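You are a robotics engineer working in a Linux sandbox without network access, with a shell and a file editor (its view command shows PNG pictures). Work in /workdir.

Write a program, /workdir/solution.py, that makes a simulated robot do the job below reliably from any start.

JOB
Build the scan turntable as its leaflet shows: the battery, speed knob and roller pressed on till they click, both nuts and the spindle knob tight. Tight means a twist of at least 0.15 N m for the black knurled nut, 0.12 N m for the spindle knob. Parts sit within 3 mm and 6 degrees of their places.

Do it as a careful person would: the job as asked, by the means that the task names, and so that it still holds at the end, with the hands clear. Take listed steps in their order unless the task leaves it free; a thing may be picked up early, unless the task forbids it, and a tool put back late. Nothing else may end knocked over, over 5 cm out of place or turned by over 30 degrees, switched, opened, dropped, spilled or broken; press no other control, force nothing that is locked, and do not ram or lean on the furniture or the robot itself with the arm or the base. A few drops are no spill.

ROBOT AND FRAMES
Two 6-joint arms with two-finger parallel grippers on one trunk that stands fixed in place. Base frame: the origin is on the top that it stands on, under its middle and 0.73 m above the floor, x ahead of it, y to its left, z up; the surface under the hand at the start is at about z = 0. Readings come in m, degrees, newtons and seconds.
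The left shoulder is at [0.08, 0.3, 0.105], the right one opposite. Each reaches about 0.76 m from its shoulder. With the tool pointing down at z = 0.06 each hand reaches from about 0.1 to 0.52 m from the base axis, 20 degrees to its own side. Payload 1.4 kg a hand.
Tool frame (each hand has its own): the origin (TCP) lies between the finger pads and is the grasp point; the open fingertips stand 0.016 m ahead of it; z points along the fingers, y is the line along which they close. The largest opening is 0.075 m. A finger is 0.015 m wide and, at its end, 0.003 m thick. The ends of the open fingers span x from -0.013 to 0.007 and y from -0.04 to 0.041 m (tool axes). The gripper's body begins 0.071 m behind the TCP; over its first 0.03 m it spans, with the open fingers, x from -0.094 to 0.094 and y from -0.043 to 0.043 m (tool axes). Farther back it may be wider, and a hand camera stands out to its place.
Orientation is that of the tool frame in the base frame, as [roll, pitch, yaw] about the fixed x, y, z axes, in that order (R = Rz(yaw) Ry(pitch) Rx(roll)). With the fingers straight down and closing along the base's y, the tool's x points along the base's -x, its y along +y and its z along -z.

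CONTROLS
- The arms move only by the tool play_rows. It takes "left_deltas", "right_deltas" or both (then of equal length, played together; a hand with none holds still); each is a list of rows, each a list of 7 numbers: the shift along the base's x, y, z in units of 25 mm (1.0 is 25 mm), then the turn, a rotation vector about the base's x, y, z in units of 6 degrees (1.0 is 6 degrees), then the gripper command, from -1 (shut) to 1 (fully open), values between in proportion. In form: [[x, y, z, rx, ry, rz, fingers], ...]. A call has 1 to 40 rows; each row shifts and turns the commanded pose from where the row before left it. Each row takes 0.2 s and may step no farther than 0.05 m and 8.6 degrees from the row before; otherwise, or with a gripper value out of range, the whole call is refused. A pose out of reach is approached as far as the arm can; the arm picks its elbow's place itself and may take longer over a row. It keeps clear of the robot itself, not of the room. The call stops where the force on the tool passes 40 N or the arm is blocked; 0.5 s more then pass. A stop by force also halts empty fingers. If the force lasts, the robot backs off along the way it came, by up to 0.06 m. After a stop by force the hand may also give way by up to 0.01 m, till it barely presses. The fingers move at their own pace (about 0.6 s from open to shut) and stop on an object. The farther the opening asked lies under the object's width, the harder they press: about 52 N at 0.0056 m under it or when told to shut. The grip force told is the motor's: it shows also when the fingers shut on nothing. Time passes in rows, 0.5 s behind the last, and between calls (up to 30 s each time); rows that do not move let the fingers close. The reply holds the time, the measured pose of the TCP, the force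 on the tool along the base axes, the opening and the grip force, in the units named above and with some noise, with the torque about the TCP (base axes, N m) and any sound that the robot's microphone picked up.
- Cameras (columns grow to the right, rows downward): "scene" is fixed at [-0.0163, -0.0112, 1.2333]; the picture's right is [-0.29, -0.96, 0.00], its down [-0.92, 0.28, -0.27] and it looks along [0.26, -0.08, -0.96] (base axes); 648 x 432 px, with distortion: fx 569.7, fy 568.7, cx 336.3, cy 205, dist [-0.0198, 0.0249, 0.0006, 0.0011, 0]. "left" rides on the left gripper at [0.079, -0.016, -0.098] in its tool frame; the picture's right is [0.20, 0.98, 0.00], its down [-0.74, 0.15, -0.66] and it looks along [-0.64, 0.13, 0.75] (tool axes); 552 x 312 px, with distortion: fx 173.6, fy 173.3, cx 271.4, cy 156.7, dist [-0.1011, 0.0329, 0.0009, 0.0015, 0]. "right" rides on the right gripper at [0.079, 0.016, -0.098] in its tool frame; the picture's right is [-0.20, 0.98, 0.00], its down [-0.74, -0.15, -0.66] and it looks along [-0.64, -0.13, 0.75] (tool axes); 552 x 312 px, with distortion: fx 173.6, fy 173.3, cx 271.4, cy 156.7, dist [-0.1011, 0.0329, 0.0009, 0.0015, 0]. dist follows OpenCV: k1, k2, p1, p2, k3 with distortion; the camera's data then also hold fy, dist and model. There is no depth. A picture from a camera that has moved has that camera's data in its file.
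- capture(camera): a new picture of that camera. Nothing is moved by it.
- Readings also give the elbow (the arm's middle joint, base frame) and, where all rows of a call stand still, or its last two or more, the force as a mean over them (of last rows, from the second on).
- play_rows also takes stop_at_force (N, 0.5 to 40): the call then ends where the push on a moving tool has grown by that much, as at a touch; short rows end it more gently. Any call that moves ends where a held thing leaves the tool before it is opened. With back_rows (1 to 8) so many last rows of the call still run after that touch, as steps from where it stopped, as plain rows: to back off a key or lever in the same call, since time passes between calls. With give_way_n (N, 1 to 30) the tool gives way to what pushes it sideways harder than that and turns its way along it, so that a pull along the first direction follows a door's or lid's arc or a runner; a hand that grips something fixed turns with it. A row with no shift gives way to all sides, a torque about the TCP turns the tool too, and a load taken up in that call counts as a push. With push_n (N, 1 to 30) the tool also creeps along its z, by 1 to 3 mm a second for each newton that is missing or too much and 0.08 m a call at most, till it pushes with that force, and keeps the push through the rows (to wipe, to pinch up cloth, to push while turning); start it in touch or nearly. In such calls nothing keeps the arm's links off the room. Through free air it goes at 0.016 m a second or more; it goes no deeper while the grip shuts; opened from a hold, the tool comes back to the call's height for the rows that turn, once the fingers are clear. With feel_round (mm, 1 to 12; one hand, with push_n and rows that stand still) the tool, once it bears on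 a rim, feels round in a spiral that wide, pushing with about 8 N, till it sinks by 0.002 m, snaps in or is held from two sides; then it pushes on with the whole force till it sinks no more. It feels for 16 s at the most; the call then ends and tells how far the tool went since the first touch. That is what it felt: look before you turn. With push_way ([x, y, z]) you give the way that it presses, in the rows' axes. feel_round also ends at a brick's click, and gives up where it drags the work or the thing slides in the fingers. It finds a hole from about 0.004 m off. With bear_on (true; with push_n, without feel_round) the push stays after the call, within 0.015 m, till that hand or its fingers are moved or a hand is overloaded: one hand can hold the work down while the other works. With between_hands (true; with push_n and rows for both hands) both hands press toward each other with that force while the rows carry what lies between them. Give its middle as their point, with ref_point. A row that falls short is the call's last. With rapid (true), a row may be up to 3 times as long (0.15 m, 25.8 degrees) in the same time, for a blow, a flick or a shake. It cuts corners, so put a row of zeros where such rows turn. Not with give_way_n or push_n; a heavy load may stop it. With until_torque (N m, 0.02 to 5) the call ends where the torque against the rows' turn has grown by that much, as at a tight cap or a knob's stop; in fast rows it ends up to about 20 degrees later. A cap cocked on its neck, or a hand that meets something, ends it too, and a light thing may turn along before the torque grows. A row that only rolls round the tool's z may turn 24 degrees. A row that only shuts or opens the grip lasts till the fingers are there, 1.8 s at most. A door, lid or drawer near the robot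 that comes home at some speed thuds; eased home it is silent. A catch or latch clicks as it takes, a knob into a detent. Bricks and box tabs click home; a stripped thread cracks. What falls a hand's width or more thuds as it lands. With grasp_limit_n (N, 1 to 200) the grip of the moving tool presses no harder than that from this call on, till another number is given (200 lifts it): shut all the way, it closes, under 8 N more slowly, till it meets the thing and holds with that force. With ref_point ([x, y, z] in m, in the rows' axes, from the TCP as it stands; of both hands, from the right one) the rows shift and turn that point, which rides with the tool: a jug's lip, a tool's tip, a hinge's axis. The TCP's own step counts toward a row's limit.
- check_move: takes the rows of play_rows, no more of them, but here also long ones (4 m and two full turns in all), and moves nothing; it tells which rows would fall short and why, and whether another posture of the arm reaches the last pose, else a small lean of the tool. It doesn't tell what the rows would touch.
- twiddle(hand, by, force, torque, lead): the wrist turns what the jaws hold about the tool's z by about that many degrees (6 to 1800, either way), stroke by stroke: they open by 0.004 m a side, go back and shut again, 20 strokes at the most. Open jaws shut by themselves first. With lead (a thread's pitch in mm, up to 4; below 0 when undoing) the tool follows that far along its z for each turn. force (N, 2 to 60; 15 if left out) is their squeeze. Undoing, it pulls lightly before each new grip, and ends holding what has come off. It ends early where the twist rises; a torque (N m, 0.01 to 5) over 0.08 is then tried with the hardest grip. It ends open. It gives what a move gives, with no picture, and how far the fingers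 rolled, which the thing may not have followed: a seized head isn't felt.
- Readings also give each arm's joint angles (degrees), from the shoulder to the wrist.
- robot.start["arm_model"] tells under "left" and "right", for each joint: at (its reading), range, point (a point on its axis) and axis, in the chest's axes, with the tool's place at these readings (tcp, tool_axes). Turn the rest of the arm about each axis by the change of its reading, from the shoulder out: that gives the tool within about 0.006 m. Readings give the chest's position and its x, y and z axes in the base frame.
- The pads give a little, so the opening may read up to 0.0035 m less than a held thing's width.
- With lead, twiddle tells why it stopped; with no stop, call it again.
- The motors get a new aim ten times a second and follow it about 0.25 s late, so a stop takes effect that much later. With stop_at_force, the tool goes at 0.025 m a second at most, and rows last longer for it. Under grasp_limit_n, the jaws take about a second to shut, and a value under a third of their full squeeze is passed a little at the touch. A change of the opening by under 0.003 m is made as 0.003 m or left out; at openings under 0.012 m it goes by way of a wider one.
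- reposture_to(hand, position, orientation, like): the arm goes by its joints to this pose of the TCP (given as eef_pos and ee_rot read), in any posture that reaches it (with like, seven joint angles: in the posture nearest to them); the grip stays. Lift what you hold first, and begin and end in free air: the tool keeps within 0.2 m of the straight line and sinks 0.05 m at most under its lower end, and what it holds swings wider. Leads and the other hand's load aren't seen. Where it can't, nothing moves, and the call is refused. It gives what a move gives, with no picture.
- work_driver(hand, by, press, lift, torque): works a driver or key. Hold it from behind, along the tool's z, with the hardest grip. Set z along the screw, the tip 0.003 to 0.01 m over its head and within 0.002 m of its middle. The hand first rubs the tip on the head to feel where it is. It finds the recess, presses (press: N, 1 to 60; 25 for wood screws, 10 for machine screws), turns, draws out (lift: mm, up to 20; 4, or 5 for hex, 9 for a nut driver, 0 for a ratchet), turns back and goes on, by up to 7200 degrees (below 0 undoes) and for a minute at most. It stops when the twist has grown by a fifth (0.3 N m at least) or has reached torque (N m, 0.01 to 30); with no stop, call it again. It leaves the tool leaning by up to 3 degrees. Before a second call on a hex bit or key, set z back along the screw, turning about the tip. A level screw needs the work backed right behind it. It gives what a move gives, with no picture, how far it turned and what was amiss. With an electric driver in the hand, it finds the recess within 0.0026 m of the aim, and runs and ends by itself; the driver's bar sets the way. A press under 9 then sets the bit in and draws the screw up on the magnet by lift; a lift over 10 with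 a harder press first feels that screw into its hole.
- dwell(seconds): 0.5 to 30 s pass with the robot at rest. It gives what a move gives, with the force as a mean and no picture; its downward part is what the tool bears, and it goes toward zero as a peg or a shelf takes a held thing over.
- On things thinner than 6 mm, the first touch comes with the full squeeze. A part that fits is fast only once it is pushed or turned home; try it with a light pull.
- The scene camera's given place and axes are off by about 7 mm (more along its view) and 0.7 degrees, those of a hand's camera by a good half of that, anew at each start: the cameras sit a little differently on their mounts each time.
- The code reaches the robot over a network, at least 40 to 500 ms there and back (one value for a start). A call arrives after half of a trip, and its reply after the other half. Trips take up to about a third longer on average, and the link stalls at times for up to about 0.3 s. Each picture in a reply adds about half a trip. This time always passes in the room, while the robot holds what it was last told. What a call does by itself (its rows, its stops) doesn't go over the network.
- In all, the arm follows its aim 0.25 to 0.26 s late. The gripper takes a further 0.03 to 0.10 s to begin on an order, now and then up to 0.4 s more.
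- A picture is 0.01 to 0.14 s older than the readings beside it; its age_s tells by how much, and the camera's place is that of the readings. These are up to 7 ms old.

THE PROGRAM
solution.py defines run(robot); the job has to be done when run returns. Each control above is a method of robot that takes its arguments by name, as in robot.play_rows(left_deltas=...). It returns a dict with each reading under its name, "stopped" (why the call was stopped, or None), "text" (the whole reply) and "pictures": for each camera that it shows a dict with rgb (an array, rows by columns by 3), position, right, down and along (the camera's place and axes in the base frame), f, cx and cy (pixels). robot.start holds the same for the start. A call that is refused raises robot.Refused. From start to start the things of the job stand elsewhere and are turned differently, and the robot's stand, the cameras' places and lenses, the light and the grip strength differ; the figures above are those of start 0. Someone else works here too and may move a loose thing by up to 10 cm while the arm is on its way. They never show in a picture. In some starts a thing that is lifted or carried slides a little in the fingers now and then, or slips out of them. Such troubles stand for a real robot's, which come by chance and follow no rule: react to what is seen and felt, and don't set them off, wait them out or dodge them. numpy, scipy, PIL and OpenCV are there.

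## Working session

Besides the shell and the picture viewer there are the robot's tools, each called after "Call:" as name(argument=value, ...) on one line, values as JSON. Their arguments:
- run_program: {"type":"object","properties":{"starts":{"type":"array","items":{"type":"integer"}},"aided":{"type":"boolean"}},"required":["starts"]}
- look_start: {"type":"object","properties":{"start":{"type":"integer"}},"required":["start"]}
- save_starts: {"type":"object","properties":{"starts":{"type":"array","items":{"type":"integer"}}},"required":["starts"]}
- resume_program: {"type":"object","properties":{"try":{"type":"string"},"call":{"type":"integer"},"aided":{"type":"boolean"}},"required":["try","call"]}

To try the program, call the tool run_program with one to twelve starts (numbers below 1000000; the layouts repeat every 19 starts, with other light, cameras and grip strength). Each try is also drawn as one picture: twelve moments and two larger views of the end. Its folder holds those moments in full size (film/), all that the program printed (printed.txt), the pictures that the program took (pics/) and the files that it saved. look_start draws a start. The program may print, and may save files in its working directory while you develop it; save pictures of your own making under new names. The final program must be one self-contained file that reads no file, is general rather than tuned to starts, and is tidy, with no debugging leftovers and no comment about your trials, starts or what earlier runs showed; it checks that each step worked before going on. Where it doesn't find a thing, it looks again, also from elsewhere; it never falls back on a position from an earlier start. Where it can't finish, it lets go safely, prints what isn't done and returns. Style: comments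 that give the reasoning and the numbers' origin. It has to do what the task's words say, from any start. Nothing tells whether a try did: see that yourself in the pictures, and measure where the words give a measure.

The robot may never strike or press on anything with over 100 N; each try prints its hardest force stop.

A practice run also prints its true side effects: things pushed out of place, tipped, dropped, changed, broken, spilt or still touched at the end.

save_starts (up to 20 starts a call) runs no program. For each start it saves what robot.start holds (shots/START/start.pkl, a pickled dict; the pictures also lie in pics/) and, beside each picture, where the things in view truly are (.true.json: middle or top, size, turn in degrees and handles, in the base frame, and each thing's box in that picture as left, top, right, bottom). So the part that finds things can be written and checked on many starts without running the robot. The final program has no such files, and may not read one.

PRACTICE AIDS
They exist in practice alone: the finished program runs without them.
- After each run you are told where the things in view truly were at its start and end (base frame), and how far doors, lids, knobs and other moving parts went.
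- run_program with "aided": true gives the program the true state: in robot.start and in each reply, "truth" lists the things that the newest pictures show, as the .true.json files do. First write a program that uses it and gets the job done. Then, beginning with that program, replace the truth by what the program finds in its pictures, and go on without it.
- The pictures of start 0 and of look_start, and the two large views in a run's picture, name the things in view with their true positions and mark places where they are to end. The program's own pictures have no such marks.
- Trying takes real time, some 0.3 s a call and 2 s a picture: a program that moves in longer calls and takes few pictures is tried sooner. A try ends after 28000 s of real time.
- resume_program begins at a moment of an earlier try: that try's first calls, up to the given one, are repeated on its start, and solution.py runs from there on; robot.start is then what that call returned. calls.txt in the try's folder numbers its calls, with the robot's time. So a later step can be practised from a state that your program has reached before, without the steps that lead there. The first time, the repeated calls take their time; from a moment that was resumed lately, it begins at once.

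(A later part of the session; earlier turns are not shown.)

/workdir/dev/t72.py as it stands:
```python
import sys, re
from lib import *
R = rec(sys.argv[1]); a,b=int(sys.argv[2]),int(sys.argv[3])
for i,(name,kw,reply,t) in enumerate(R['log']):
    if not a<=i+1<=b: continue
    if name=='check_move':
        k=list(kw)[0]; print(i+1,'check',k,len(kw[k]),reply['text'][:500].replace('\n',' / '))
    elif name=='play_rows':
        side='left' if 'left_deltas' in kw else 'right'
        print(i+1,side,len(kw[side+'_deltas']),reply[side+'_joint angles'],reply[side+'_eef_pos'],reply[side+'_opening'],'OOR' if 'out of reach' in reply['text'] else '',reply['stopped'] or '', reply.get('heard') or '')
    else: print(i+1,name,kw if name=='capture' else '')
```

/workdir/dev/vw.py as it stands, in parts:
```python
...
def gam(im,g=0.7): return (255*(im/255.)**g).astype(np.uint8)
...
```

```bash
cd /workdir/dev; cat src/k_job.py; cat y1.py; cat t78.py
```

```text
# ---------------------------------------------------------------------------
# The job.
# ---------------------------------------------------------------------------

OVER_PARTS = 0.085  # With the TCP this high, the fingers pass over any loose part, wherever it is.


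class Job:
    def __init__(self, robot):
        self.robot, self.arms = robot, [Arm(robot, side) for side in ('left', 'right')]
        self.table, self.done = Table(self.arms), 0
        self.hold = self.thread = None  # The part that is being carried, or else screwed down.
        self.scene_error = np.eye(4)  # From where the scene camera is said to be to where it is.

    # Getting about.

    def travel(self, arm, goal):
        """Takes an arm to these joint angles, with the other one parked."""
        for other in self.arms:
            if other is not arm:
                self.park(other)
        self.cross(arm, goal)

    def cross(self, arm, goal):
        if not arm.reaches(goal, 0):
            raise Setback(f'the {arm.side} arm cannot reach there')
        load = self.hold.load if self.hold and self.hold.arm is arm else np.zeros((0, 3))
        floor = OVER_PARTS + np.max(-load @ arm.tool[2, :3] - 0.02, initial=0)
        way, lack = arm.route(self.table.terrain(arm), goal, load, floor)
        if lack > 3 * MM: say('route lacks', round(lack * 1e3))  # DEV
        if lack > 0.02:
            raise Setback(f'the {arm.side} arm has no clear way')
        arm.bias = arm.bias * np.exp(-length(goal - arm.goal) / (45 * DEG))  # It holds only near where it was learnt.
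        arm.follow(way, 0.8 if len(load) else 1.0)

    def park(self, arm):
        if length(arm.goal - PARKED) > 5 * DEG:
            self.cross(arm, PARKED)

    # Looking.

    def overlook(self):
        """A picture of the scene camera, with the arms out of its way."""
        for arm in self.arms:
            self.park(arm)
        view = View(self.robot.capture(camera='scene')['pictures']['scene'])
        view.pose = self.scene_error @ view.told
        return view

    def outlooks(self):
        """Pictures of the table by the hands, as each raised arm swings over it."""
        for arm in self.arms:
            for swing in 0, 25, 50:
                arm.follow(np.radians([swing, 0, 80, 85, 90, 0]), 1.0)
                yield arm.look()
            arm.follow(PARKED, 1.0)

    def locate_base(self, overview):
        for view in itertools.chain([overview], self.outlooks()):
            base = find_base(self.table.scan(view, with_build=True), Assembly(self.table.fitted))
            if base is not None:
                self.table.base = base
                return
        raise Setback('the base is nowhere to be seen')

    def vantages(self, arm, target, distances, margin):
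        """Postures, in random order and above all loose parts, from which a hand looks down at a point."""
        terrain = self.table.terrain(arm, [block((0, 600), (-700, 700), (0, 55))])
        postures, cameras = arm.vantages(terrain, target, distances, margin)
        return RANDOM.permutation(postures[unit(cameras[:, :3, 3] - target)[:, 2] > 0.5])

    def peer(self, target):
        """A picture of a point by the nearer hand that can see it, or None."""
        for arm in sorted(self.arms, key=lambda arm: length(arm.link.points[0] - target)):
            for joints in self.vantages(arm, target, (0.16, 0.2, 0.25), 0.015)[:25]:
                eye = (arm.link.forward(joints) @ arm.mount)[:3, 3]
                if not self.table.build.hides(target[None], eye)[0] and arm.admits(joints, arm.span):
                    self.travel(arm, joints)
                    return arm.look()

    def calibrate(self):
        """Has each hand look at the base from the postures that tell most about the arm's errors."""
        calibration = Calibration(self.arms, self.table.base)
        for arm in self.arms:
            seen = 0
            for _ in range(14):
                # Until the first pictures are in, the hand may be 2 cm from where it is reckoned.
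                distances, margin = ((0.25, 0.29, 0.33), 0.03) if seen < 2 else ((0.18, 0.23, 0.29), 0.015)
                postures = self.vantages(arm, raised(self.table.base, 0.03)[:3, 3], distances, margin)[:60]
                postures = sorted(postures, key=lambda joints: -calibration.gain(arm, joints))
                self.travel(arm, next((joints for joints in postures if arm.admits(joints, arm.span)), PARKED))
                seen += calibration.learn(arm.look())
                self.table.base = calibration.base()
                if seen == 8:
                    break
            else:
                raise Setback(f'the {arm.side} hand does not recognise the base')

    def get_bearings(self):
        """Finds the base and the fixtures, and calibrates the arms and then the scene camera on the base."""
        view = self.overlook()
        self.locate_base(view)
        first = self.table.base
        self.table.chart(view)
        self.calibrate()
        view, base = self.overlook(), self.table.base
        # The scene camera's given pose is off by about 7 mm and 0.7 degrees.
        fit = search_fit(view, BASE, base, spread(8 * MM, 0.7 * DEG, arm=base[:3, 3] - view.eye))
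        note('scene', match=fit.match, pose=fit.pose, first=first, base=base)  # DEV
        if fit.match < 0.55 or length(np.subtract(*view.project(np.array([fit.pose, first])[:, :3, 3]))) > 4:
            raise Setback('the base was moved during calibration')
        self.scene_error = base @ inverse(fit.pose)
        view.pose = self.scene_error @ view.told
        self.table.chart(view)

    def survey(self, kind):
        """Brings the table up to date, and hunts with the hands for a part of this kind if none shows."""
        table, view = self.table, self.overlook()
        if Fit(table.scan(view, with_build=True).view, table.build.shape, table.base, spread(2 * MM, 0.5 * DEG)).match < 0.45:
            self.locate_base(view)
        table.take_stock(view)
        for target in table.hiding_places(kind):
            if any(part.worth > 0.6 for part in table.parts(kind)):
                return
            view = self.peer(target)
            if view:
                table.examine(view, target)
        if not table.parts(kind):
            raise Setback(f'no loose {kind.name} is to be seen')

    # Handling.

    def pick(self, move):
        arm, part, kind, table = move.arm, move.part, move.part.shape, self.table
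        arm.span, rise = min(WIDEST, move.width + SPARE), headroom(kind, part.pose)
        self.travel(arm, arm.lifted(arm.link.inverse(raised(part.pose @ move.grip, rise)), OVER_PARTS))
        arm.learn()
        table.examine(arm.look(), part.pose[:3, 3])
        if part not in table.parts(kind) or part.worth < SURE:
            raise Setback(f'the {kind.name} is not where it was seen')
        if not np.isfinite(tool_costs(arm, table.terrain(arm), (part.pose @ move.grip)[None], arm.span, rise, 2 * MM)[0]):
            raise Setback(f'there is no room for this grip on the {kind.name}')
        arm.slide(raised(part.pose @ move.grip, rise))
        drift = np.zeros(3)
        for _ in range(3):
            drift = arm.land(raised(part.pose @ move.grip, 0.5 * MM), drift)
            # The second view comes from another side, and so mends the first one's error in depth.
            view = arm.look()
            fit = search_fit(view, kind, part.pose, part.doubt + spread(0.7 * MM, 0.2 * DEG), table.around(part))
            note('low', kind=kind, cam=view.pose, tool=arm.tool, w=arm.opening, pose=fit.pose, guess=part.pose, match=fit.match)  # DEV
            if fit.match < 0.4:
                raise Setback(f'the {kind.name} is not between the fingers')
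            off, part.pose = length(gap(fit.pose, part.pose)[:2]), fit.pose
            if off < 2 * MM:
                break
        arm.set_fingers(0)
        # The pads give by up to 3.5 mm.
        if not -4.5 * MM < arm.opening - move.width < 2.5 * MM:
            arm.set_fingers(move.width + SPARE)
            raise Setback(f'the fingers did not close on the {kind.name}')
        self.hold = Hold(arm, part)
        table.loose.remove(part)
        arm.rise(15 * MM)
        if not self.hold.measure([table.build]):
            raise Setback(f'the {kind.name} is not in the fingers as it should be')

    def bring(self, place, height=0.0):
        """Takes the held part to this pose, or above it if the TCP is to be at this height."""
        arm = self.hold.arm
        self.travel(arm, arm.lifted(arm.link.inverse(place @ inverse(self.hold.grip)), height))
        self.hold.check()

    def let_go(self):
        hold, arm, self.hold = self.hold, self.hold.arm, None
        clear = headroom(hold.kind, hold.thing.pose)
        arm.relax()
        arm.set_fingers(hold.width + 12 * MM)
        arm.rise(clear)

    def set_down(self, place):
        arm = self.hold.arm
        self.bring(raised(place, 20 * MM))
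        arm.learn()
        self.hold.measure([self.table.build])
        arm.slide(raised(place, 2 * MM) @ inverse(self.hold.grip))
        for _ in range(4):
            if arm.held_up < 4 * MM:
                arm.slide(raised(arm.sent, -4 * MM))
        self.table.loose.append(Sighting(self.hold.kind, levelled(self.hold.thing.pose), quality=SURE))
        self.let_go()

    def insert(self, step, turn):
        hold, table = self.hold, self.table
        for attempt, tries in enumerate((8, 16)):
            if attempt:  # The part may have shifted in the fingers.
                self.bring(raised(hold.origin, 20 * MM))
                hold.measure([table.build])
            above = lambda: raised(table.base @ table.place(step, turn), step.top - step.seat + 10 * MM)
            # A first look from above all pins tells whether the base is still where it was.
            self.bring(above(), 0.15)
            table.sight_base(hold.arm.look(), step, hold.thing)
            self.bring(above())
            hold.arm.learn()
            insertion = Insertion(table, hold, step, turn)
            if (attempt or not insertion.in_doubt) and insertion.run(tries):
                return
        raise Setback(f'the {hold.kind.name} does not go into its place')

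    def inspect(self, arm, step, place):
        """Looks whether a part sits in its place: with the hand that has left it, and in doubt from elsewhere."""
        for attempt in range(3):
            top = raised(self.table.base @ place, step.kind.height)[:3, 3]
            view = self.peer(top) if attempt else arm.look()
            if not view:
                continue
            base = self.table.sight_base(view, step, Thing(step.kind, self.table.base @ place))
            others = [Thing(Assembly(self.table.fitted), base)]
            seated = Fit(view, step.kind, base @ place, spread(0.6 * MM, 1 * DEG), others)
            astray = search_fit(view, step.kind, base @ place, spread(6 * MM, 3 * DEG), others)
            note('inspect', kind=step.kind, cam=view.pose, tool=view.arm.tool, w=view.arm.opening, pose=seated.pose, off=gap(astray.pose, base @ place), match=seated.match, m1=astray.match, count=seated.count, place=place)  # DEV
            if seated.match > max(0.45, astray.match - 0.12):
                return True
        if astray.match > 0.55:
            self.table.loose.append(Sighting(step.kind, astray.pose))
        return False

    def fit(self, step, turn):
        arm = self.hold.arm
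        self.insert(step, turn)
        if step.finish == 'screw':
            self.thread, self.hold = Tightening(self.table, self.hold, step, turn), None
            return self.tighten()
        self.let_go()
        place = self.table.place(step, turn)
        if 'snap' not in arm.sounds and not self.inspect(arm, step, place):
            raise Setback(f'the {step.kind.name} does not sit in its place')
        self.table.fitted.append(Thing(step.kind, place))

    def return_to_thread(self, variety):
        """After a setback, takes a hand back over the part that was being screwed down."""
        thread = self.thread
        thread.use(*plan_twist(self.table, self.arms, thread.step, variety))
        arm, tool = thread.arm, thread.tools(0.0)
        arm.span, above = thread.hold.width + SPARE, arm.lifted(arm.link.inverse(tool), tool[2, 3] + 20 * MM)
        self.travel(arm, above)
        if not self.inspect(arm, thread.step, thread.place):
            self.thread = None
            raise Setback(f'the {thread.step.kind.name} has come off its thread')
        self.travel(arm, above)
        thread.sight()

    def tighten(self):
        thread = self.thread
        tight = thread.run()
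        self.thread, self.hold = None, thread.hold
        if not tight:
            raise Setback(f'the {thread.step.kind.name} is not on its thread')
        self.let_go()
        self.table.fitted.append(Thing(thread.step.kind, self.table.place(thread.step)))

    def put_back(self):
        """Sets the held part down where it came from, or else on the nearest bare spot."""
        arm, hold = self.hold.arm, self.hold
        arm.rise(hold.kind.height + 0.03)
        terrain, origin = self.table.terrain(arm), hold.origin[:3, 3]
        spots = [origin] * int(origin[2] < 5 * MM) + self.table.bare_spots(terrain, hold.kind, origin)
        for spot in spots:
            places = standing(*spot[:2], yaw_of(hold.origin) + YAWS * DEG)
            costs = tool_costs(arm, terrain, places @ inverse(hold.grip), hold.width + 12 * MM, 0.025)
            if costs.min() < 9:
                return self.set_down(places[np.argmin(costs)])
        raise Setback(f'there is no room to set the {hold.kind.name} down')

    def recover(self):
        """Sets down what is still held, and brings the hands clear."""
        if self.hold and not self.hold.lost:
            self.put_back()
        self.hold = None
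        for arm in self.arms:
            if length(arm.goal - PARKED) > 5 * DEG:
                arm.relax()
                arm.set_fingers(max(arm.span, arm.opening + 10 * MM))
                arm.rise(0.03)
                self.park(arm)

    def persist(self, action, tries):
        """Runs an action till it gives True, with the count of the setbacks so far as its argument."""
        setbacks, tidy = 0, True
        for _ in range(tries):
            try:
                if not tidy:
                    self.recover()
                tidy = True
                if action(setbacks):
                    return
            except (Setback, self.robot.Refused) as setback:
                print(f'Trying anew: {setback}.')
                note('setback', text=str(setback), tb=traceback.format_exc())  # DEV
                setbacks, tidy = setbacks + 1, False
        raise Setback('there were too many setbacks')

    def advance(self, step, setbacks):
        """Makes one move for a step; tells whether that completed it."""
        if self.thread:
            self.return_to_thread(0.4 * setbacks)
            self.tighten()
            return True
        self.survey(step.kind)
        move = plan_move(self.table, self.arms, step, 0.4 * setbacks)
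        note('move', kind=step.kind, arm=move.arm.side, cost=move.cost, spot=move.spot, grip=move.grip, turn=move.turn, pose=move.part.pose)  # DEV
        self.pick(move)
        if move.spot is None:
            self.fit(step, move.turn)
        else:
            self.set_down(pose(move.spot, about(2, move.turn)))
        return move.spot is None

    def prepare(self):
        for arm in self.arms:
            arm.follow([arm.lifted(arm.joints, 0.22), PARKED], 1.0)
        self.persist(lambda setbacks: self.get_bearings() or True, 3)

    def work(self, step):
        self.persist(lambda setbacks: self.advance(step, setbacks), 12)

    def run(self):
        try:
            self.prepare()
            for step in STEPS:
                self.work(step)
                self.done += 1
        except Setback as setback:
            print(f'Giving up: {setback}.  Not fitted:', ', '.join(step.kind.name for step in STEPS[self.done:]) + '.')
        self.persist(lambda setbacks: self.recover() or True, 3)


def run(robot):
    Job(robot).run()
TNAME={'speed controller':CONTROLLER,'battery pack':BATTERY,'can motor':MOTOR,'speed knob':SPEED_KNOB,'drive roller':ROLLER,'idler wheel':IDLER,'drum wheel':DRUM,'ball post':POST,'motor bridge':BRIDGE,'black knurled nut':NUT,'scan platter':PLATTER,'spindle knob':SPINDLE_KNOB,'marker peg':PEG}
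class DevJob(Job):
    """checkpoints, and a line of print for each step"""
    def work(s,step):
        checkpoint(s); n=len(REC.notes); c=len(REC.log)
        try: s.persist(lambda setbacks: s.advance(step, setbacks), TRIES)
        finally: print(summary(step,REC.notes[n:],len(REC.log)-c,c+BASECALL),end='; ')
    def run(s):
        if not STATE: s.prepare()
        try:
            for step in STEPS[s.done:LAST]: s.work(step); s.done+=1
        except Setback: print('GAVE UP'); return
        checkpoint(s); s.overlook()
def summary(step,N,calls,c):
    g=lambda t:[n for n in N if n['tag']==t]; o='%d %s %s p%d'%(c,step.kind.name[-4:],''.join(n['arm'][0] for n in g('move')),sum(n['depth']<step.rim for n in g('peck')))
    if g('sink') and g('sink')[-1]['rocks']: o+=' r%d'%g('sink')[-1]['rocks']
    if g('stroke'): o+=' s%d T%.2f'%(len(g('stroke')),g('stroke')[-1]['T'])
    if g('inspect'): o+=' m'+','.join('%.0f'%(i['match']*100) for i in g('inspect'))
    return o
LAST=99; TRIES=4
def run(robot):
    s=restore() if STATE else DevJob(robot); s.robot=robot
    for a in s.arms: a.robot=robot
    if not hasattr(s,'thread'):  # old checkpoint
        s.thread=None
        for a in s.arms:
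            a.command=a.motors.forward(a.aim); a.follow(a.lifted(a.joints,0.17)); P=a.motors.forward(a.joints)
            a.read(robot.reposture_to(hand=a.side,position=P[:3,3].tolist(),orientation=Rotation.from_matrix(P[:3,:3]).as_euler('xyz',degrees=True).tolist(),like=np.insert(np.degrees(a.joints),2,0).tolist())); a.take_stand(); a.command=P
    s.run()
from lib import *
st=pickle.load(open('/workdir/shots/4/start.pkl','rb'))
class Rb:
    start=st
    def check_move(s,**k): return dict(text='')
arms=[Arm(Rb(),s) for s in('left','right')]
print(np.degrees(arms[0].link.low),np.degrees(arms[0].link.high))
table=Table(arms); table.base=standing(.407,-.045,-np.pi/2); v=View(st['pictures']['scene']); table.chart(v)
table.overview=type('O',(),dict(is_bare=lambda *a:True))()
TILTS=np.array([-54,-50,-46,-42,-30,-20,-10,0,6,12,18,24,30,36,42,46,50,54,58])
def lying(kind,yaw=0):
    R=about(1,np.arange(80,101)*DEG)@about(2,-yaw*DEG); H=carry(pose(rotation=R),kind.hull-kind.middle)[...,2].min(1); i=np.argmax(H)
    return pose(-H[i]*UP-R[i]@kind.middle,R[i])
for kind in (PEG,POST,MOTOR,NUT,ROLLER,BATTERY):
    k=[i for i,s in enumerate(STEPS) if s.kind is kind][0]; step=STEPS[k]
    table.fitted=[Thing(BASE,np.eye(4))]
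    for s in STEPS[:k]: table.fitted.append(Thing(s.kind,table.place(s)))
    table.loose=[]; terr={a:table.terrain(a) for a in arms}; place=table.base@table.place(step)
    spots=table.bare_spots(terr[arms[0]],kind,place[:3,3]*[.7,.7,0])
    stand={a:np.min([grip_costs(a,terr[a],kind,pose(sp)).min(1) for sp in spots[::3]],0) for a in arms}
    ends={a:place_costs(a,terr[a],step,place).min(1) for a in arms}
    print(kind.name,'lean %.0f'%np.degrees(lean_of(lying(kind))),'stand',stand[arms[1]][[0,1,2,3,-5,-4,-3,-2,-1]],'direct',np.minimum(*ends.values())[[0,1,2,3,-5,-4,-3,-2,-1]])
    for xy in [(.2,0),(.28,-.1),(.28,.15),(.4,.2),(.45,-.27),(.25,-.3),(.5,.25),(.4,-.42)]:
        o=''
        for h in range(0,360,20):
            P=standing(*xy,h*DEG)@lying(kind); table.loose=[Thing(kind,P)]; best=np.inf; bd=np.inf
            for a in arms:
                c=grip_costs(a,table.terrain(a) if h==0 and 0 else terr[a],kind,P)[:,[0,12]].min(1); best=min(best,(c+stand[a]).min()); bd=min(bd,(c+ends[a]).min())
            o+=('#' if bd<np.inf else 's') if best<np.inf else 'd' if bd<np.inf else '.'
        print('   ',xy,o)
```

```bash
cd /workdir/dev; cat sh.py | head -40; python sh.py 031_start32 337 460 move ident stock setback 2>&1 | cut -c1-220 | head -70
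```

```text
"""sh.py RUN FROM TO [tags] : notes in short"""
from lib import *
R=rec(sys.argv[1]); a,b=int(sys.argv[2]),int(sys.argv[3]); tags=sys.argv[4:]
np.set_printoptions(precision=1); mm=lambda v:np.asarray(v)*1e3
for n in R['notes']:
    t=n['tag']
    if not a<=n['call']<=b or t=='truth' or tags and t not in tags: continue
    if t=='move': o=(n['kind'],n['arm'],'%.1f'%n['cost'],n['spot'],'tilt %.0f'%(180-np.degrees(lean_of(n['grip']))),mm(n['pose'][:3,3]))
    elif t in('hover','low','held'): o=('%.2f'%n['match']+('/%.2f'%n['m0'] if 'm0' in n else ''),mm(n['pose'][:3,3]),'lean %.1f'%np.degrees(lean_of(n['pose'])))+(('d',mm(gap(n['pose'],n['guess'])[:3]),np.degrees(gap(n['pose'],n['guess'])[3:])) if 'guess' in n else ())+(('w %.1f'%mm(n['w']),) if t=='held' else ())
    elif t=='ident': o=(n['was'][-5:],'%.2f'%n['worth'],'>',n['kind'][-5:],'s%.2f m%.2f'%(n['score'],n['match']),mm(n['pose'][:3,3]),'d',mm(gap(n['pose'],n['guess'])[:3]))
    elif t=='stock': o=(' '.join('%s%.0f(%.0f,%.0f)'%(k.replace('spindle ','S').split()[-1][:3],w*100,*mm(p[:2,3])) for k,p,w in n['loose']),'clutter',' '.join('(%.0f,%.0f)'%tuple(mm(c[:2])) for c in n['clutter']))
    elif t=='base': o=('%.2f'%n['match'],n['count'],mm(n['pose'][:3,3]),np.degrees(turn_vector(n['pose'][:3,:3])))
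    elif t=='peck': o=(mm(n['spot']),mm(n['at']),'h %.1f'%mm(n['h']),n['F'])
    elif t in('sink','press','rock'): o=(mm(n['at']),'h %.1f up %.1f'%(mm(n['h']),mm(n['up'])),n['F'],n.get('rocks',n.get('snap')))
    elif t=='stroke': o=(n['stop'] and n['stop'][:20],'T %.2f r %.0f'%(n['T'],np.degrees(n['reached'])),n['F'],mm(n['at']),'w %.1f'%mm(n['w']))
    elif t=='creep': o=('T %.2f %.0f'%(n['T'],np.degrees(n['angle'])),)
    elif t=='inspect': o=('%.2f/%.2f'%(n['match'],n['m1']),n['count'],mm(n['off'][:3]),np.degrees(n['off'][3:]))
    elif t=='scene': o=('%.2f'%n['match'],mm(n['pose'][:3,3]),mm(n['first'][:3,3]),mm(n['base'][:3,3]))
    elif t=='find_base': o=([round(float(m),2) for m,_ in n['fits']],)
    elif t=='setback': o=(n['text'],)
    else: o=({k:v for k,v in n.items() if k not in('tag','call')},)
    print(n['call'],t,*o)
339 stock nut197(215,-10) peg192(88,-33) rol49(200,462) bri195(511,222) peg193(256,-76) nut194(237,-152) kno45(338,385) rol33(199,404) Skn196(136,-225) pos50(245,372) pos43(274,446) pla89(399,-335) peg94(477,-449) clutte
342 ident oller 0.49 > oller s1.02 m0.35 [199.1 457.    0.4] d [-0.4 -4.7  0.4]
342 ident  knob 0.45 >  knob s1.21 m0.50 [341.6 369.6   0. ] d [  3.5 -15.    0. ]
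342 ident oller 0.33 > oller s1.13 m0.56 [196.4 394.3   0.7] d [-2.7 -9.9  0.7]
342 ident  post 0.50 >  post s1.14 m0.47 [248.1 360.4   1.5] d [  2.7 -11.1   1.5]
342 ident  post 0.43 >  post s1.30 m0.66 [278.9 433.7  -0.3] d [  4.7 -12.   -0.3]
342 ident  post 0.02 > nut s1.31 m0.66 [297.1 421.6   0.2] d [ 17.2 -12.2   0.2]
342 ident  post 0.13 >  post s1.14 m0.47 [248.2 360.2   1.3] d [ 6.1 -5.7  1.3]
342 ident  post 0.34 > nut s1.67 m1.00 [298.8 421.    0.3] d [ 1.8 -1.5  0.3]
349 ident atter 0.89 > atter s1.77 m0.93 [ 399.1 -335.5    0.6] d [ 0.3 -0.9  0.6]
352 ident r peg 0.94 > r peg s1.95 m0.92 [ 481.9 -453.4   -0.5] d [ 4.9 -4.4 -0.5]
352 ident  post 0.46 >  post s0.93 m0.45 [ 570.2 -504.6   -2.4] d [-12.9  -6.   -2.4]
359 ident  knob 0.00 >  knob s1.29 m0.47 [344.8 374.7   0.5] d [ 6.7 -9.9  0.5]
359 ident  post 0.00 >  post s0.83 m0.38 [268.6 438.8  -0.4] d [-11.2   4.9  -0.4]
359 ident  post 0.00 >  post s1.09 m0.49 [245.2 370.1   0.4] d [3.2 4.2 0.4]
359 ident nut 1.80 > nut s0.97 m0.46 [276.1 438.8  -0.4] d [-22.8  17.8  -0.7]
359 ident  post 0.01 >  post s1.07 m0.48 [245.2 370.1   0.4] d [-1.4 -1.   0.4]
362 ident  knob 0.00 >  knob s0.71 m0.47 [334.2 397.5   1. ] d [-3.9 12.9  1. ]
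365 ident oller 0.00 > oller s1.37 m0.71 [185.3 462.3  -0.4] d [-14.2   0.7  -0.4]
365 ident oller 0.00 > oller s1.08 m0.48 [184.5 397.3   0.2] d [-14.6  -6.9   0.2]
365 ident  post 0.00 > nut s1.25 m0.49 [236.5 368.4  -0.9] d [-10.1  -2.6  -0.9]
365 ident  post 0.01 > nut s1.24 m0.48 [236.7 368.3  -1.1] d [-12.9  -0.5  -1.1]
365 ident  post 0.53 >  post s1.64 m0.82 [256.  445.8   0.3] d [0.2 2.5 0.3]
366 move ball post left 2.1 None tilt 18 [256.  445.8   0.3]
368 ident oller 0.00 > oller s1.01 m0.45 [198.5 461.2   2.7] d [-1.  -0.5  2.7]
368 ident oller 0.00 > oller s0.98 m0.44 [199.  400.5  -0. ] d [-0.1 -3.6 -0. ]
368 ident  post 0.00 > nut s1.49 m0.77 [260.4 441.4  -1.2] d [-19.5   7.5  -1.2]
368 ident  post 0.00 > nut s1.03 m0.34 [238.2 369.   -0.9] d [-11.4   0.2  -0.9]
368 ident  post 1.62 >  post s1.18 m0.47 [258.2 446.6   0.4] d [2.2 0.7 0.1]
368 ident  post 0.01 > nut s1.03 m0.34 [238.6 368.5  -1.5] d [-17.6   9.9  -1.5]
368 ident  post 0.10 >  post s1.17 m0.46 [258.3 446.6   0.3] d [0.6 2.2 0.3]
368 setback the ball post is not where it was seen
373 stock nut197(215,-10) peg192(88,-33) rol0(200,462) bri195(511,222) peg193(256,-76) nut194(237,-152) kno0(338,385) rol0(199,404) Skn196(136,-225) pla193(399,-336) peg192(482,-453) pos0(583,-499) pos0(256,359) pos0(258
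379 ident  post 0.00 >  post s0.53 m0.22 [ 592.9 -484.3   -0.1] d [ 9.7 14.3 -0.1]
386 ident oller 0.00 > oller s1.01 m0.40 [202.  459.3   1.2] d [ 2.5 -2.4  1.2]
386 ident  knob 0.00 >  knob s1.06 m0.56 [360.1 362.9   3. ] d [ 22.  -21.7   3. ]
386 ident oller 0.00 > oller s0.99 m0.37 [202.9 396.1   0.9] d [ 3.8 -8.1  0.9]
386 ident  post 0.00 > nut s1.36 m0.67 [238.1 367.   -1.9] d [-18.1   8.3  -1.9]
386 ident  post 0.00 > nut s1.36 m0.59 [255.1 444.4   0.2] d [-2.6 -0.   0.2]
386 ident  post 0.01 > nut s1.20 m0.50 [236.6 368.4  -0.4] d [-8.8 -3.1 -0.4]
386 ident  post 0.01 > nut s1.47 m0.69 [256.3 444.1  -0.7] d [-17.9  -1.6  -0.7]
386 ident  post 0.01 > nut s1.36 m0.59 [255.1 444.4   0.2] d [-3.  -0.7  0.2]
386 ident  post 0.01 > nut s1.19 m0.49 [236.6 368.4  -0.4] d [-7.2 -1.4 -0.4]
386 ident  post 0.01 > nut s1.49 m1.00 [271.2 347.9   1.5] d [ 5.3 -4.4  1.5]
389 ident  knob 0.00 >  knob s1.49 m0.77 [339.4 378.9  -0.1] d [ 1.3 -5.7 -0.1]
389 ident  post 0.00 > nut s1.15 m0.52 [241.4 381.9   1.6] d [-2.4 12.1  1.6]
389 ident nut 1.94 > nut s0.85 m0.34 [260.8 362.9   0.1] d [-10.5  14.9  -1.4]
389 ident  post 0.01 >  post s1.43 m0.91 [274.6 445.7   0.1] d [-17.2  10.    0.1]
390 move ball post left 2.7 None tilt 18 [274.6 445.7   0.1]
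392 ident  knob 1.65 >  knob s1.14 m0.53 [351.5 372.4   2.2] d [12.1 -6.5  2.3]
392 ident  post 0.00 > nut s1.00 m0.41 [259.4 448.   -1.8] d [ 1.3  2.9 -1.8]
392 ident  post 0.00 >  post s1.02 m0.47 [243.  371.6   7.2] d [-0.8  1.9  7.2]
392 ident  post 1.71 > nut s1.17 m0.74 [276.6 447.    0.1] d [2.  1.3 0.1]
392 ident  post 0.01 > nut s1.00 m0.41 [259.4 448.   -1.7] d [ 0.9  6.  -1.7]
392 setback the ball post is not where it was seen
397 stock nut197(215,-10) peg192(88,-33) rol0(200,462) bri195(511,222) peg193(256,-76) nut194(237,-152) kno0(339,379) rol0(199,404) Skn196(136,-225) pla193(399,-336) peg192(482,-453) pos0(583,-499) pos1(257,360) pos0(258
403 ident r peg 1.92 > r peg s1.86 m0.86 [ 478.8 -454.9    0.1] d [-3.1 -1.4  0.6]
403 ident  post 0.00 > nut s0.51 m0.24 [ 558.1 -498.8   -1. ] d [-25.1  -0.2  -1. ]
410 ident oller 0.00 > oller s1.17 m0.56 [177.3 470.    3.2] d [-22.2   8.4   3.2]
410 ident  knob 0.00 >  knob s0.96 m0.46 [334.9 391.2   1.4] d [-4.6 12.3  1.5]
410 ident oller 0.00 > nut s0.98 m0.56 [213.  410.9   0.2] d [13.9  6.8  0.2]
410 ident  post 0.01 > nut s0.95 m0.54 [253.4 371.2   0.3] d [-3.6 10.8  0.3]
410 ident  post 0.01 > nut s1.11 m0.73 [252.8 372.5  -0.2] d [ 7.5  1.  -0.2]
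410 ident  post 0.01 >  post s1.33 m0.61 [265.9 464.5   1.7] d [-8.3 18.9  1.7]
413 ident  knob 0.00 >  knob s1.17 m0.51 [349.2 384.4   1.9] d [9.8 5.5 2. ]
413 ident  post 0.00 >  post s1.10 m0.58 [272.9 444.3   2.9] d [14.4  2.3  2.9]
413 ident nut 1.62 > nut s1.11 m0.56 [240.2 371.6   0.2] d [-12.6  -1.    0.4]
413 ident  post 0.00 > nut s1.23 m0.60 [256.8 448.6  -1.2] d [-17.4   2.9  -1.2]
413 ident  post 0.45 > nut s1.22 m0.60 [258.5 451.1  -1.9] d [ -5.7 -21.1  -1.9]
413 ident  post 0.01 >  post s1.06 m0.47 [250.9 380.4  -2.5] d [ 1.4  2.2 -2.5]
```

```bash
cd /workdir/dev; cat lib.py; cat ed.py; cat t70.py; cat build.py
```

```text
import os; os.environ['OMP_NUM_THREADS']='1'; os.environ['OPENBLAS_NUM_THREADS']='1'
import glob as _g, pickle, json, time, sys
for _f in sorted(_g.glob('/workdir/dev/src/*.py')): exec(compile(open(_f).read(),_f,'exec'))
from vw import load,mont,gam,zoom
np.set_printoptions(precision=2,suppress=True,linewidth=200)
def overlay(v,items,sc=3,pad=10,others=(),flip=True):
    im=cv2.resize(gam(v.rgb.astype(np.uint8)),None,fx=sc,fy=sc,interpolation=cv2.INTER_CUBIC); U=[]
    for (sh,pl),col in zip(items,itertools.cycle([(255,0,0),(0,255,255),(255,255,0)])):
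        uv=v.edge_marks(sh,pl,others)[1]; U.append(uv)
        for u in uv: cv2.circle(im,tuple(((u+.5)*sc-.5).round().astype(int)),1,col,-1)
    uv=np.vstack(U)
    if len(uv) and pad is not None:
        lo=np.maximum((uv.min(0)-pad)*sc,0).astype(int); hi=((uv.max(0)+pad)*sc).astype(int); im=im[lo[1]:hi[1],lo[0]:hi[0]]
    return im[::-1,::-1] if flip else im
def rec(run):
    d=sorted(_g.glob(f'/workdir/runs/{run}*/rec.pkl'))[0]; R=pickle.load(open(d,'rb')); R['dir']=os.path.dirname(d); return R
def pic_of(R,call):
    """picture of the given call (1-based)"""
    name,kw,r,_=R['log'][call-1]; cam=kw['camera']; p=dict(r['pictures'][cam])
    files=sorted((f for f in _g.glob(R['dir']+'/pics/*_%s.png'%cam) if not os.path.basename(f).startswith('000')),key=lambda f:int(os.path.basename(f).split('_')[0]))
    later=sum(l[0]=='capture' and l[1]['camera']==cam for l in R['log'][call:])
    p['rgb']=cv2.imread(files[-1-later])[:,:,::-1]; return p
def note(*a,**k): NOTES.append((a,k))
NOTES=[]
import glob
def _p(p): return '/workdir/dev/'+(p if p.endswith('.py') else 'src/'+p+'.py')
def sub(p,a,b,n=1):
    p=_p(p); s=open(p).read(); assert s.count(a)>=1,(p,a); open(p,'w').write(s.replace(a,b) if n==0 else s.replace(a,b,n))
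def between(p,a,b,new):
    p=_p(p); s=open(p).read(); i=s.index(a); j=s.index(b,i) if b else len(s); open(p,'w').write(s[:i]+new+s[j:])
"""identify again on the recorded hover pictures, against the truth"""
from t69 import *
for run in sys.argv[1:]:
    R=rec(run); J=job_of(R); tb=J.table; tb.fitted=tb.fitted[:1]; A={a.side:a for a in J.arms}; bad=0; n_=0; t0=time.time(); E=[]
    for n in R['notes']:
        if n['tag']!='ident': continue
        L=R['log'][n['call']-1]; v=View(pic_of(R,n['call'])); v.pose=n['cam']; a=A[L[1]['camera']]; v.arm=a
        for piece in hand_pieces(n['w']): v.blank(carry(n['tool'],piece),3)
        th=Sighting(KIND[n['was']],levelled(n['guess'])); tb.loose=[th]; NOTES.clear()
        tb.identify(Scan(v,tb.fixtures+tb.rack+tb.build.pieces),th)
        if not NOTES: continue
        k=NOTES[-1][1]; tr=[t for t in L[2]['truth'] if t['name'] in TNAME]; t=min(tr,key=lambda t:length(np.array(t['centre'][:2])-n['guess'][:2,3]))
        e=(k['pose'][:3,3]-np.r_[t['centre'][:2],0])*1e3; n_+=1
        if length(e)<25 and (TNAME[t['name']] is not k['kind'] or th.worth<1 or length(e)>7): print('  ',n['call'],'true',t['name'],'>',k['kind'].name,'s%.2f m%.2f'%(k['score'],k['match']),e,'| was',n['kind'],'m%.2f'%n['match'],'d %.0f'%(1e3*length(v.eye-k['pose'][:3,3])))
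        elif length(e)>=25 and th.worth>1: print('  ',n['call'],'unlisted >',k['kind'].name,'s%.2f m%.2f'%(k['score'],k['match']),k['pose'][:3,3]*1e3)
    print(run,n_,'%.2f s each'%((time.time()-t0)/n_))
"""build.py [extra files...] [ck file] [NAME=value] -> ../solution.py ; 'final' alone builds without the recorder and the DEV lines"""
import sys,glob,base64,zlib,re
src=''.join(open(f).read() for f in sorted(glob.glob('/workdir/dev/src/*.py')))
if sys.argv[1:]==['final']: src=''.join(l for l in src.splitlines(True) if not l.rstrip().endswith('# DEV'))
else:
    ck=[f for f in sys.argv[1:] if f.endswith('.pkl')]
    src+=''.join('\n\n'+open('/workdir/dev/'+f).read() for f in sys.argv[1:] if f.endswith('.py'))+open('/workdir/dev/rec.py').read()
    src+=''.join(a+'\n' for a in sys.argv[1:] if '=' in a)
    src+='STATE=%r\nBASECALL=%d\n'%((base64.b64encode(zlib.compress(open(ck[0],'rb').read())),int(re.findall(r'ck_(\d+)',ck[0])[0])) if ck else (None,0))
compile(src,'solution.py','exec'); open('/workdir/solution.py','w').write(src); print(len(src.splitlines()),'lines')
```

```bash
cd /workdir/dev; ls ../runs/031_start32/ ../runs/031_start32/pics | head -30; python - <<'E'
from lib import *
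ims=[]
for s in (13,14,16,6):
    im=cv2.imread(f'/workdir/shots/{s}/pics/000_scene.png')[:,:,::-1]; ims.append(gam(im))
cv2.imwrite('/workdir/v/a.png',np.vstack([np.hstack(ims[:2]),np.hstack(ims[2:])])[:,:,::-1])
E
```

```text
../runs/031_start32/:
calls.txt
ck_1209.pkl
ck_1232.pkl
ck_124.pkl
ck_1255.pkl
ck_1279.pkl
ck_213.pkl
ck_237.pkl
ck_260.pkl
ck_289.pkl
ck_315.pkl
ck_337.pkl
ck_40.pkl
ck_516.pkl
ck_540.pkl
ck_63.pkl
ck_676.pkl
ck_825.pkl
ck_849.pkl
ck_93.pkl
film
film.png
pics
printed.txt
rec.pkl
solution.py

../runs/031_start32/pics:
000_left.json
```

View /workdir/v/a.png

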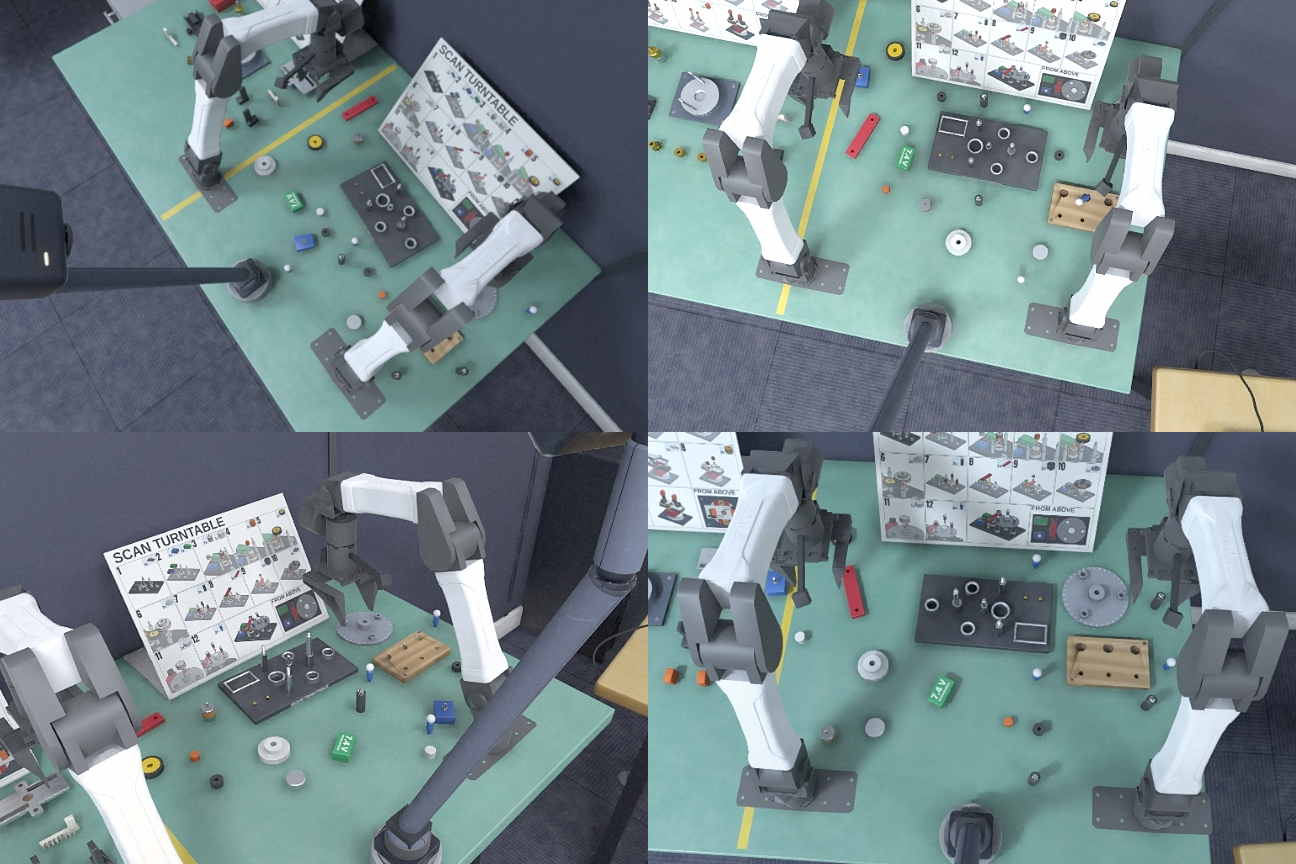

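```bash
cd /workdir/dev; cat t73.py | head -30; python t72.py 031_start25 72 90 | cut -c1-200; grep -il "slip\|thud" ../runs/*/printed.txt; for r in 031_start28; do python sh.py $r 0 2000 setback; done
```

```text
from lib import *
np.set_printoptions(precision=3)
for run in sys.argv[1:]:
    R=rec(run); L=R['log']
    for n in R['notes']:
        if n['tag']=='setback' and ('left the tool' in n['text'] or 'slipped' in n['text']):
            c=n['call']; mv=[m for m in R['notes'] if m['tag']=='move' and m['call']<=c][-1]; side=mv['arm']
            print(run,c,mv['kind'],side,'move at',mv['call'],n['text'][:60],'from',mv['pose'][:3,3])
            for i in range(max(mv['call'],c-6),c):
                name,kw,r,_=L[i]
                if name=='play_rows': print('   ',i+1,len(kw[list(kw)[0]]),'rows t',r['time_s'],r[side+'_eef_pos'],r[side+'_opening'],r[side+'_wrist_force'],r.get('heard'))
            exec(open('y1.py').readline())
            for i in range(c,min(len(L),c+12)):
                if L[i][0]=='capture' and L[i][1]['camera']=='scene':
                    print('   after',[(t['centre'],t['tilt']) for t in L[i][2].get('truth',[]) if getattr(TNAME.get(t['name']),'name','')==mv['kind']]); break
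72 capture {'camera': 'right'}
73 capture {'camera': 'right'}
74 right 1 [64.0, 34.5, 0.0, 81.0, 66.7, 77.6, -91.5] [0.2456, 0.0637, 0.0258] 0.0292   
75 right 4 [63.9, 34.4, 0.0, 79.1, 69.7, 77.6, -92.0] [0.2448, 0.0611, 0.0343] 0.0292   
76 capture {'camera': 'right'}
77 capture {'camera': 'right'}
78 right 14 [35.2, 23.7, 0.0, 69.8, 81.4, 80.0, -50.6] [0.3636, -0.0915, 0.1463] 0.0  stopped in row 14 (right hand): the held thing left the tool; the commanded pose is now the measured one 
79 right 1 [35.3, 23.8, 0.0, 69.8, 81.4, 80.0, -50.6] [0.3633, -0.0907, 0.1461] 0.0   
80 right 1 [35.3, 23.8, 0.0, 69.8, 81.4, 80.0, -50.6] [0.3634, -0.0909, 0.1461] 0.0099   
81 right 5 [35.4, 25.4, 0.0, 62.4, 87.2, 79.9, -50.7] [0.3632, -0.0899, 0.1675] 0.0099   
82 right 22 [-70.0, -9.8, 0.0, 74.5, 80.5, 90.0, 0.1] [0.1534, -0.5555, 0.3018] 0.0099   
83 capture {'camera': 'scene'}
84 check right_deltas 13 every row is in reach
85 right 26 [35.2, 19.7, 0.0, 90.2, 51.8, 110.2, -89.3] [0.4655, -0.1345, 0.1224] 0.0099   
86 capture {'camera': 'right'}
87 check left_deltas 8 every row is in reach
88 right 26 [-69.8, -10.4, 0.0, 75.4, 79.7, 89.9, 0.0] [0.1542, -0.5553, 0.3007] 0.0099   
89 left 15 [-6.8, -3.6, 0.0, 113.1, 45.9, 70.5, -33.4] [0.3817, 0.3052, 0.1108] 0.0568   
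90 capture {'camera': 'left'}
165 setback the speed knob does not go into its place
358 setback stopped in row 1 (left hand): the held thing left the tool; the commanded pose is now the measured one
```

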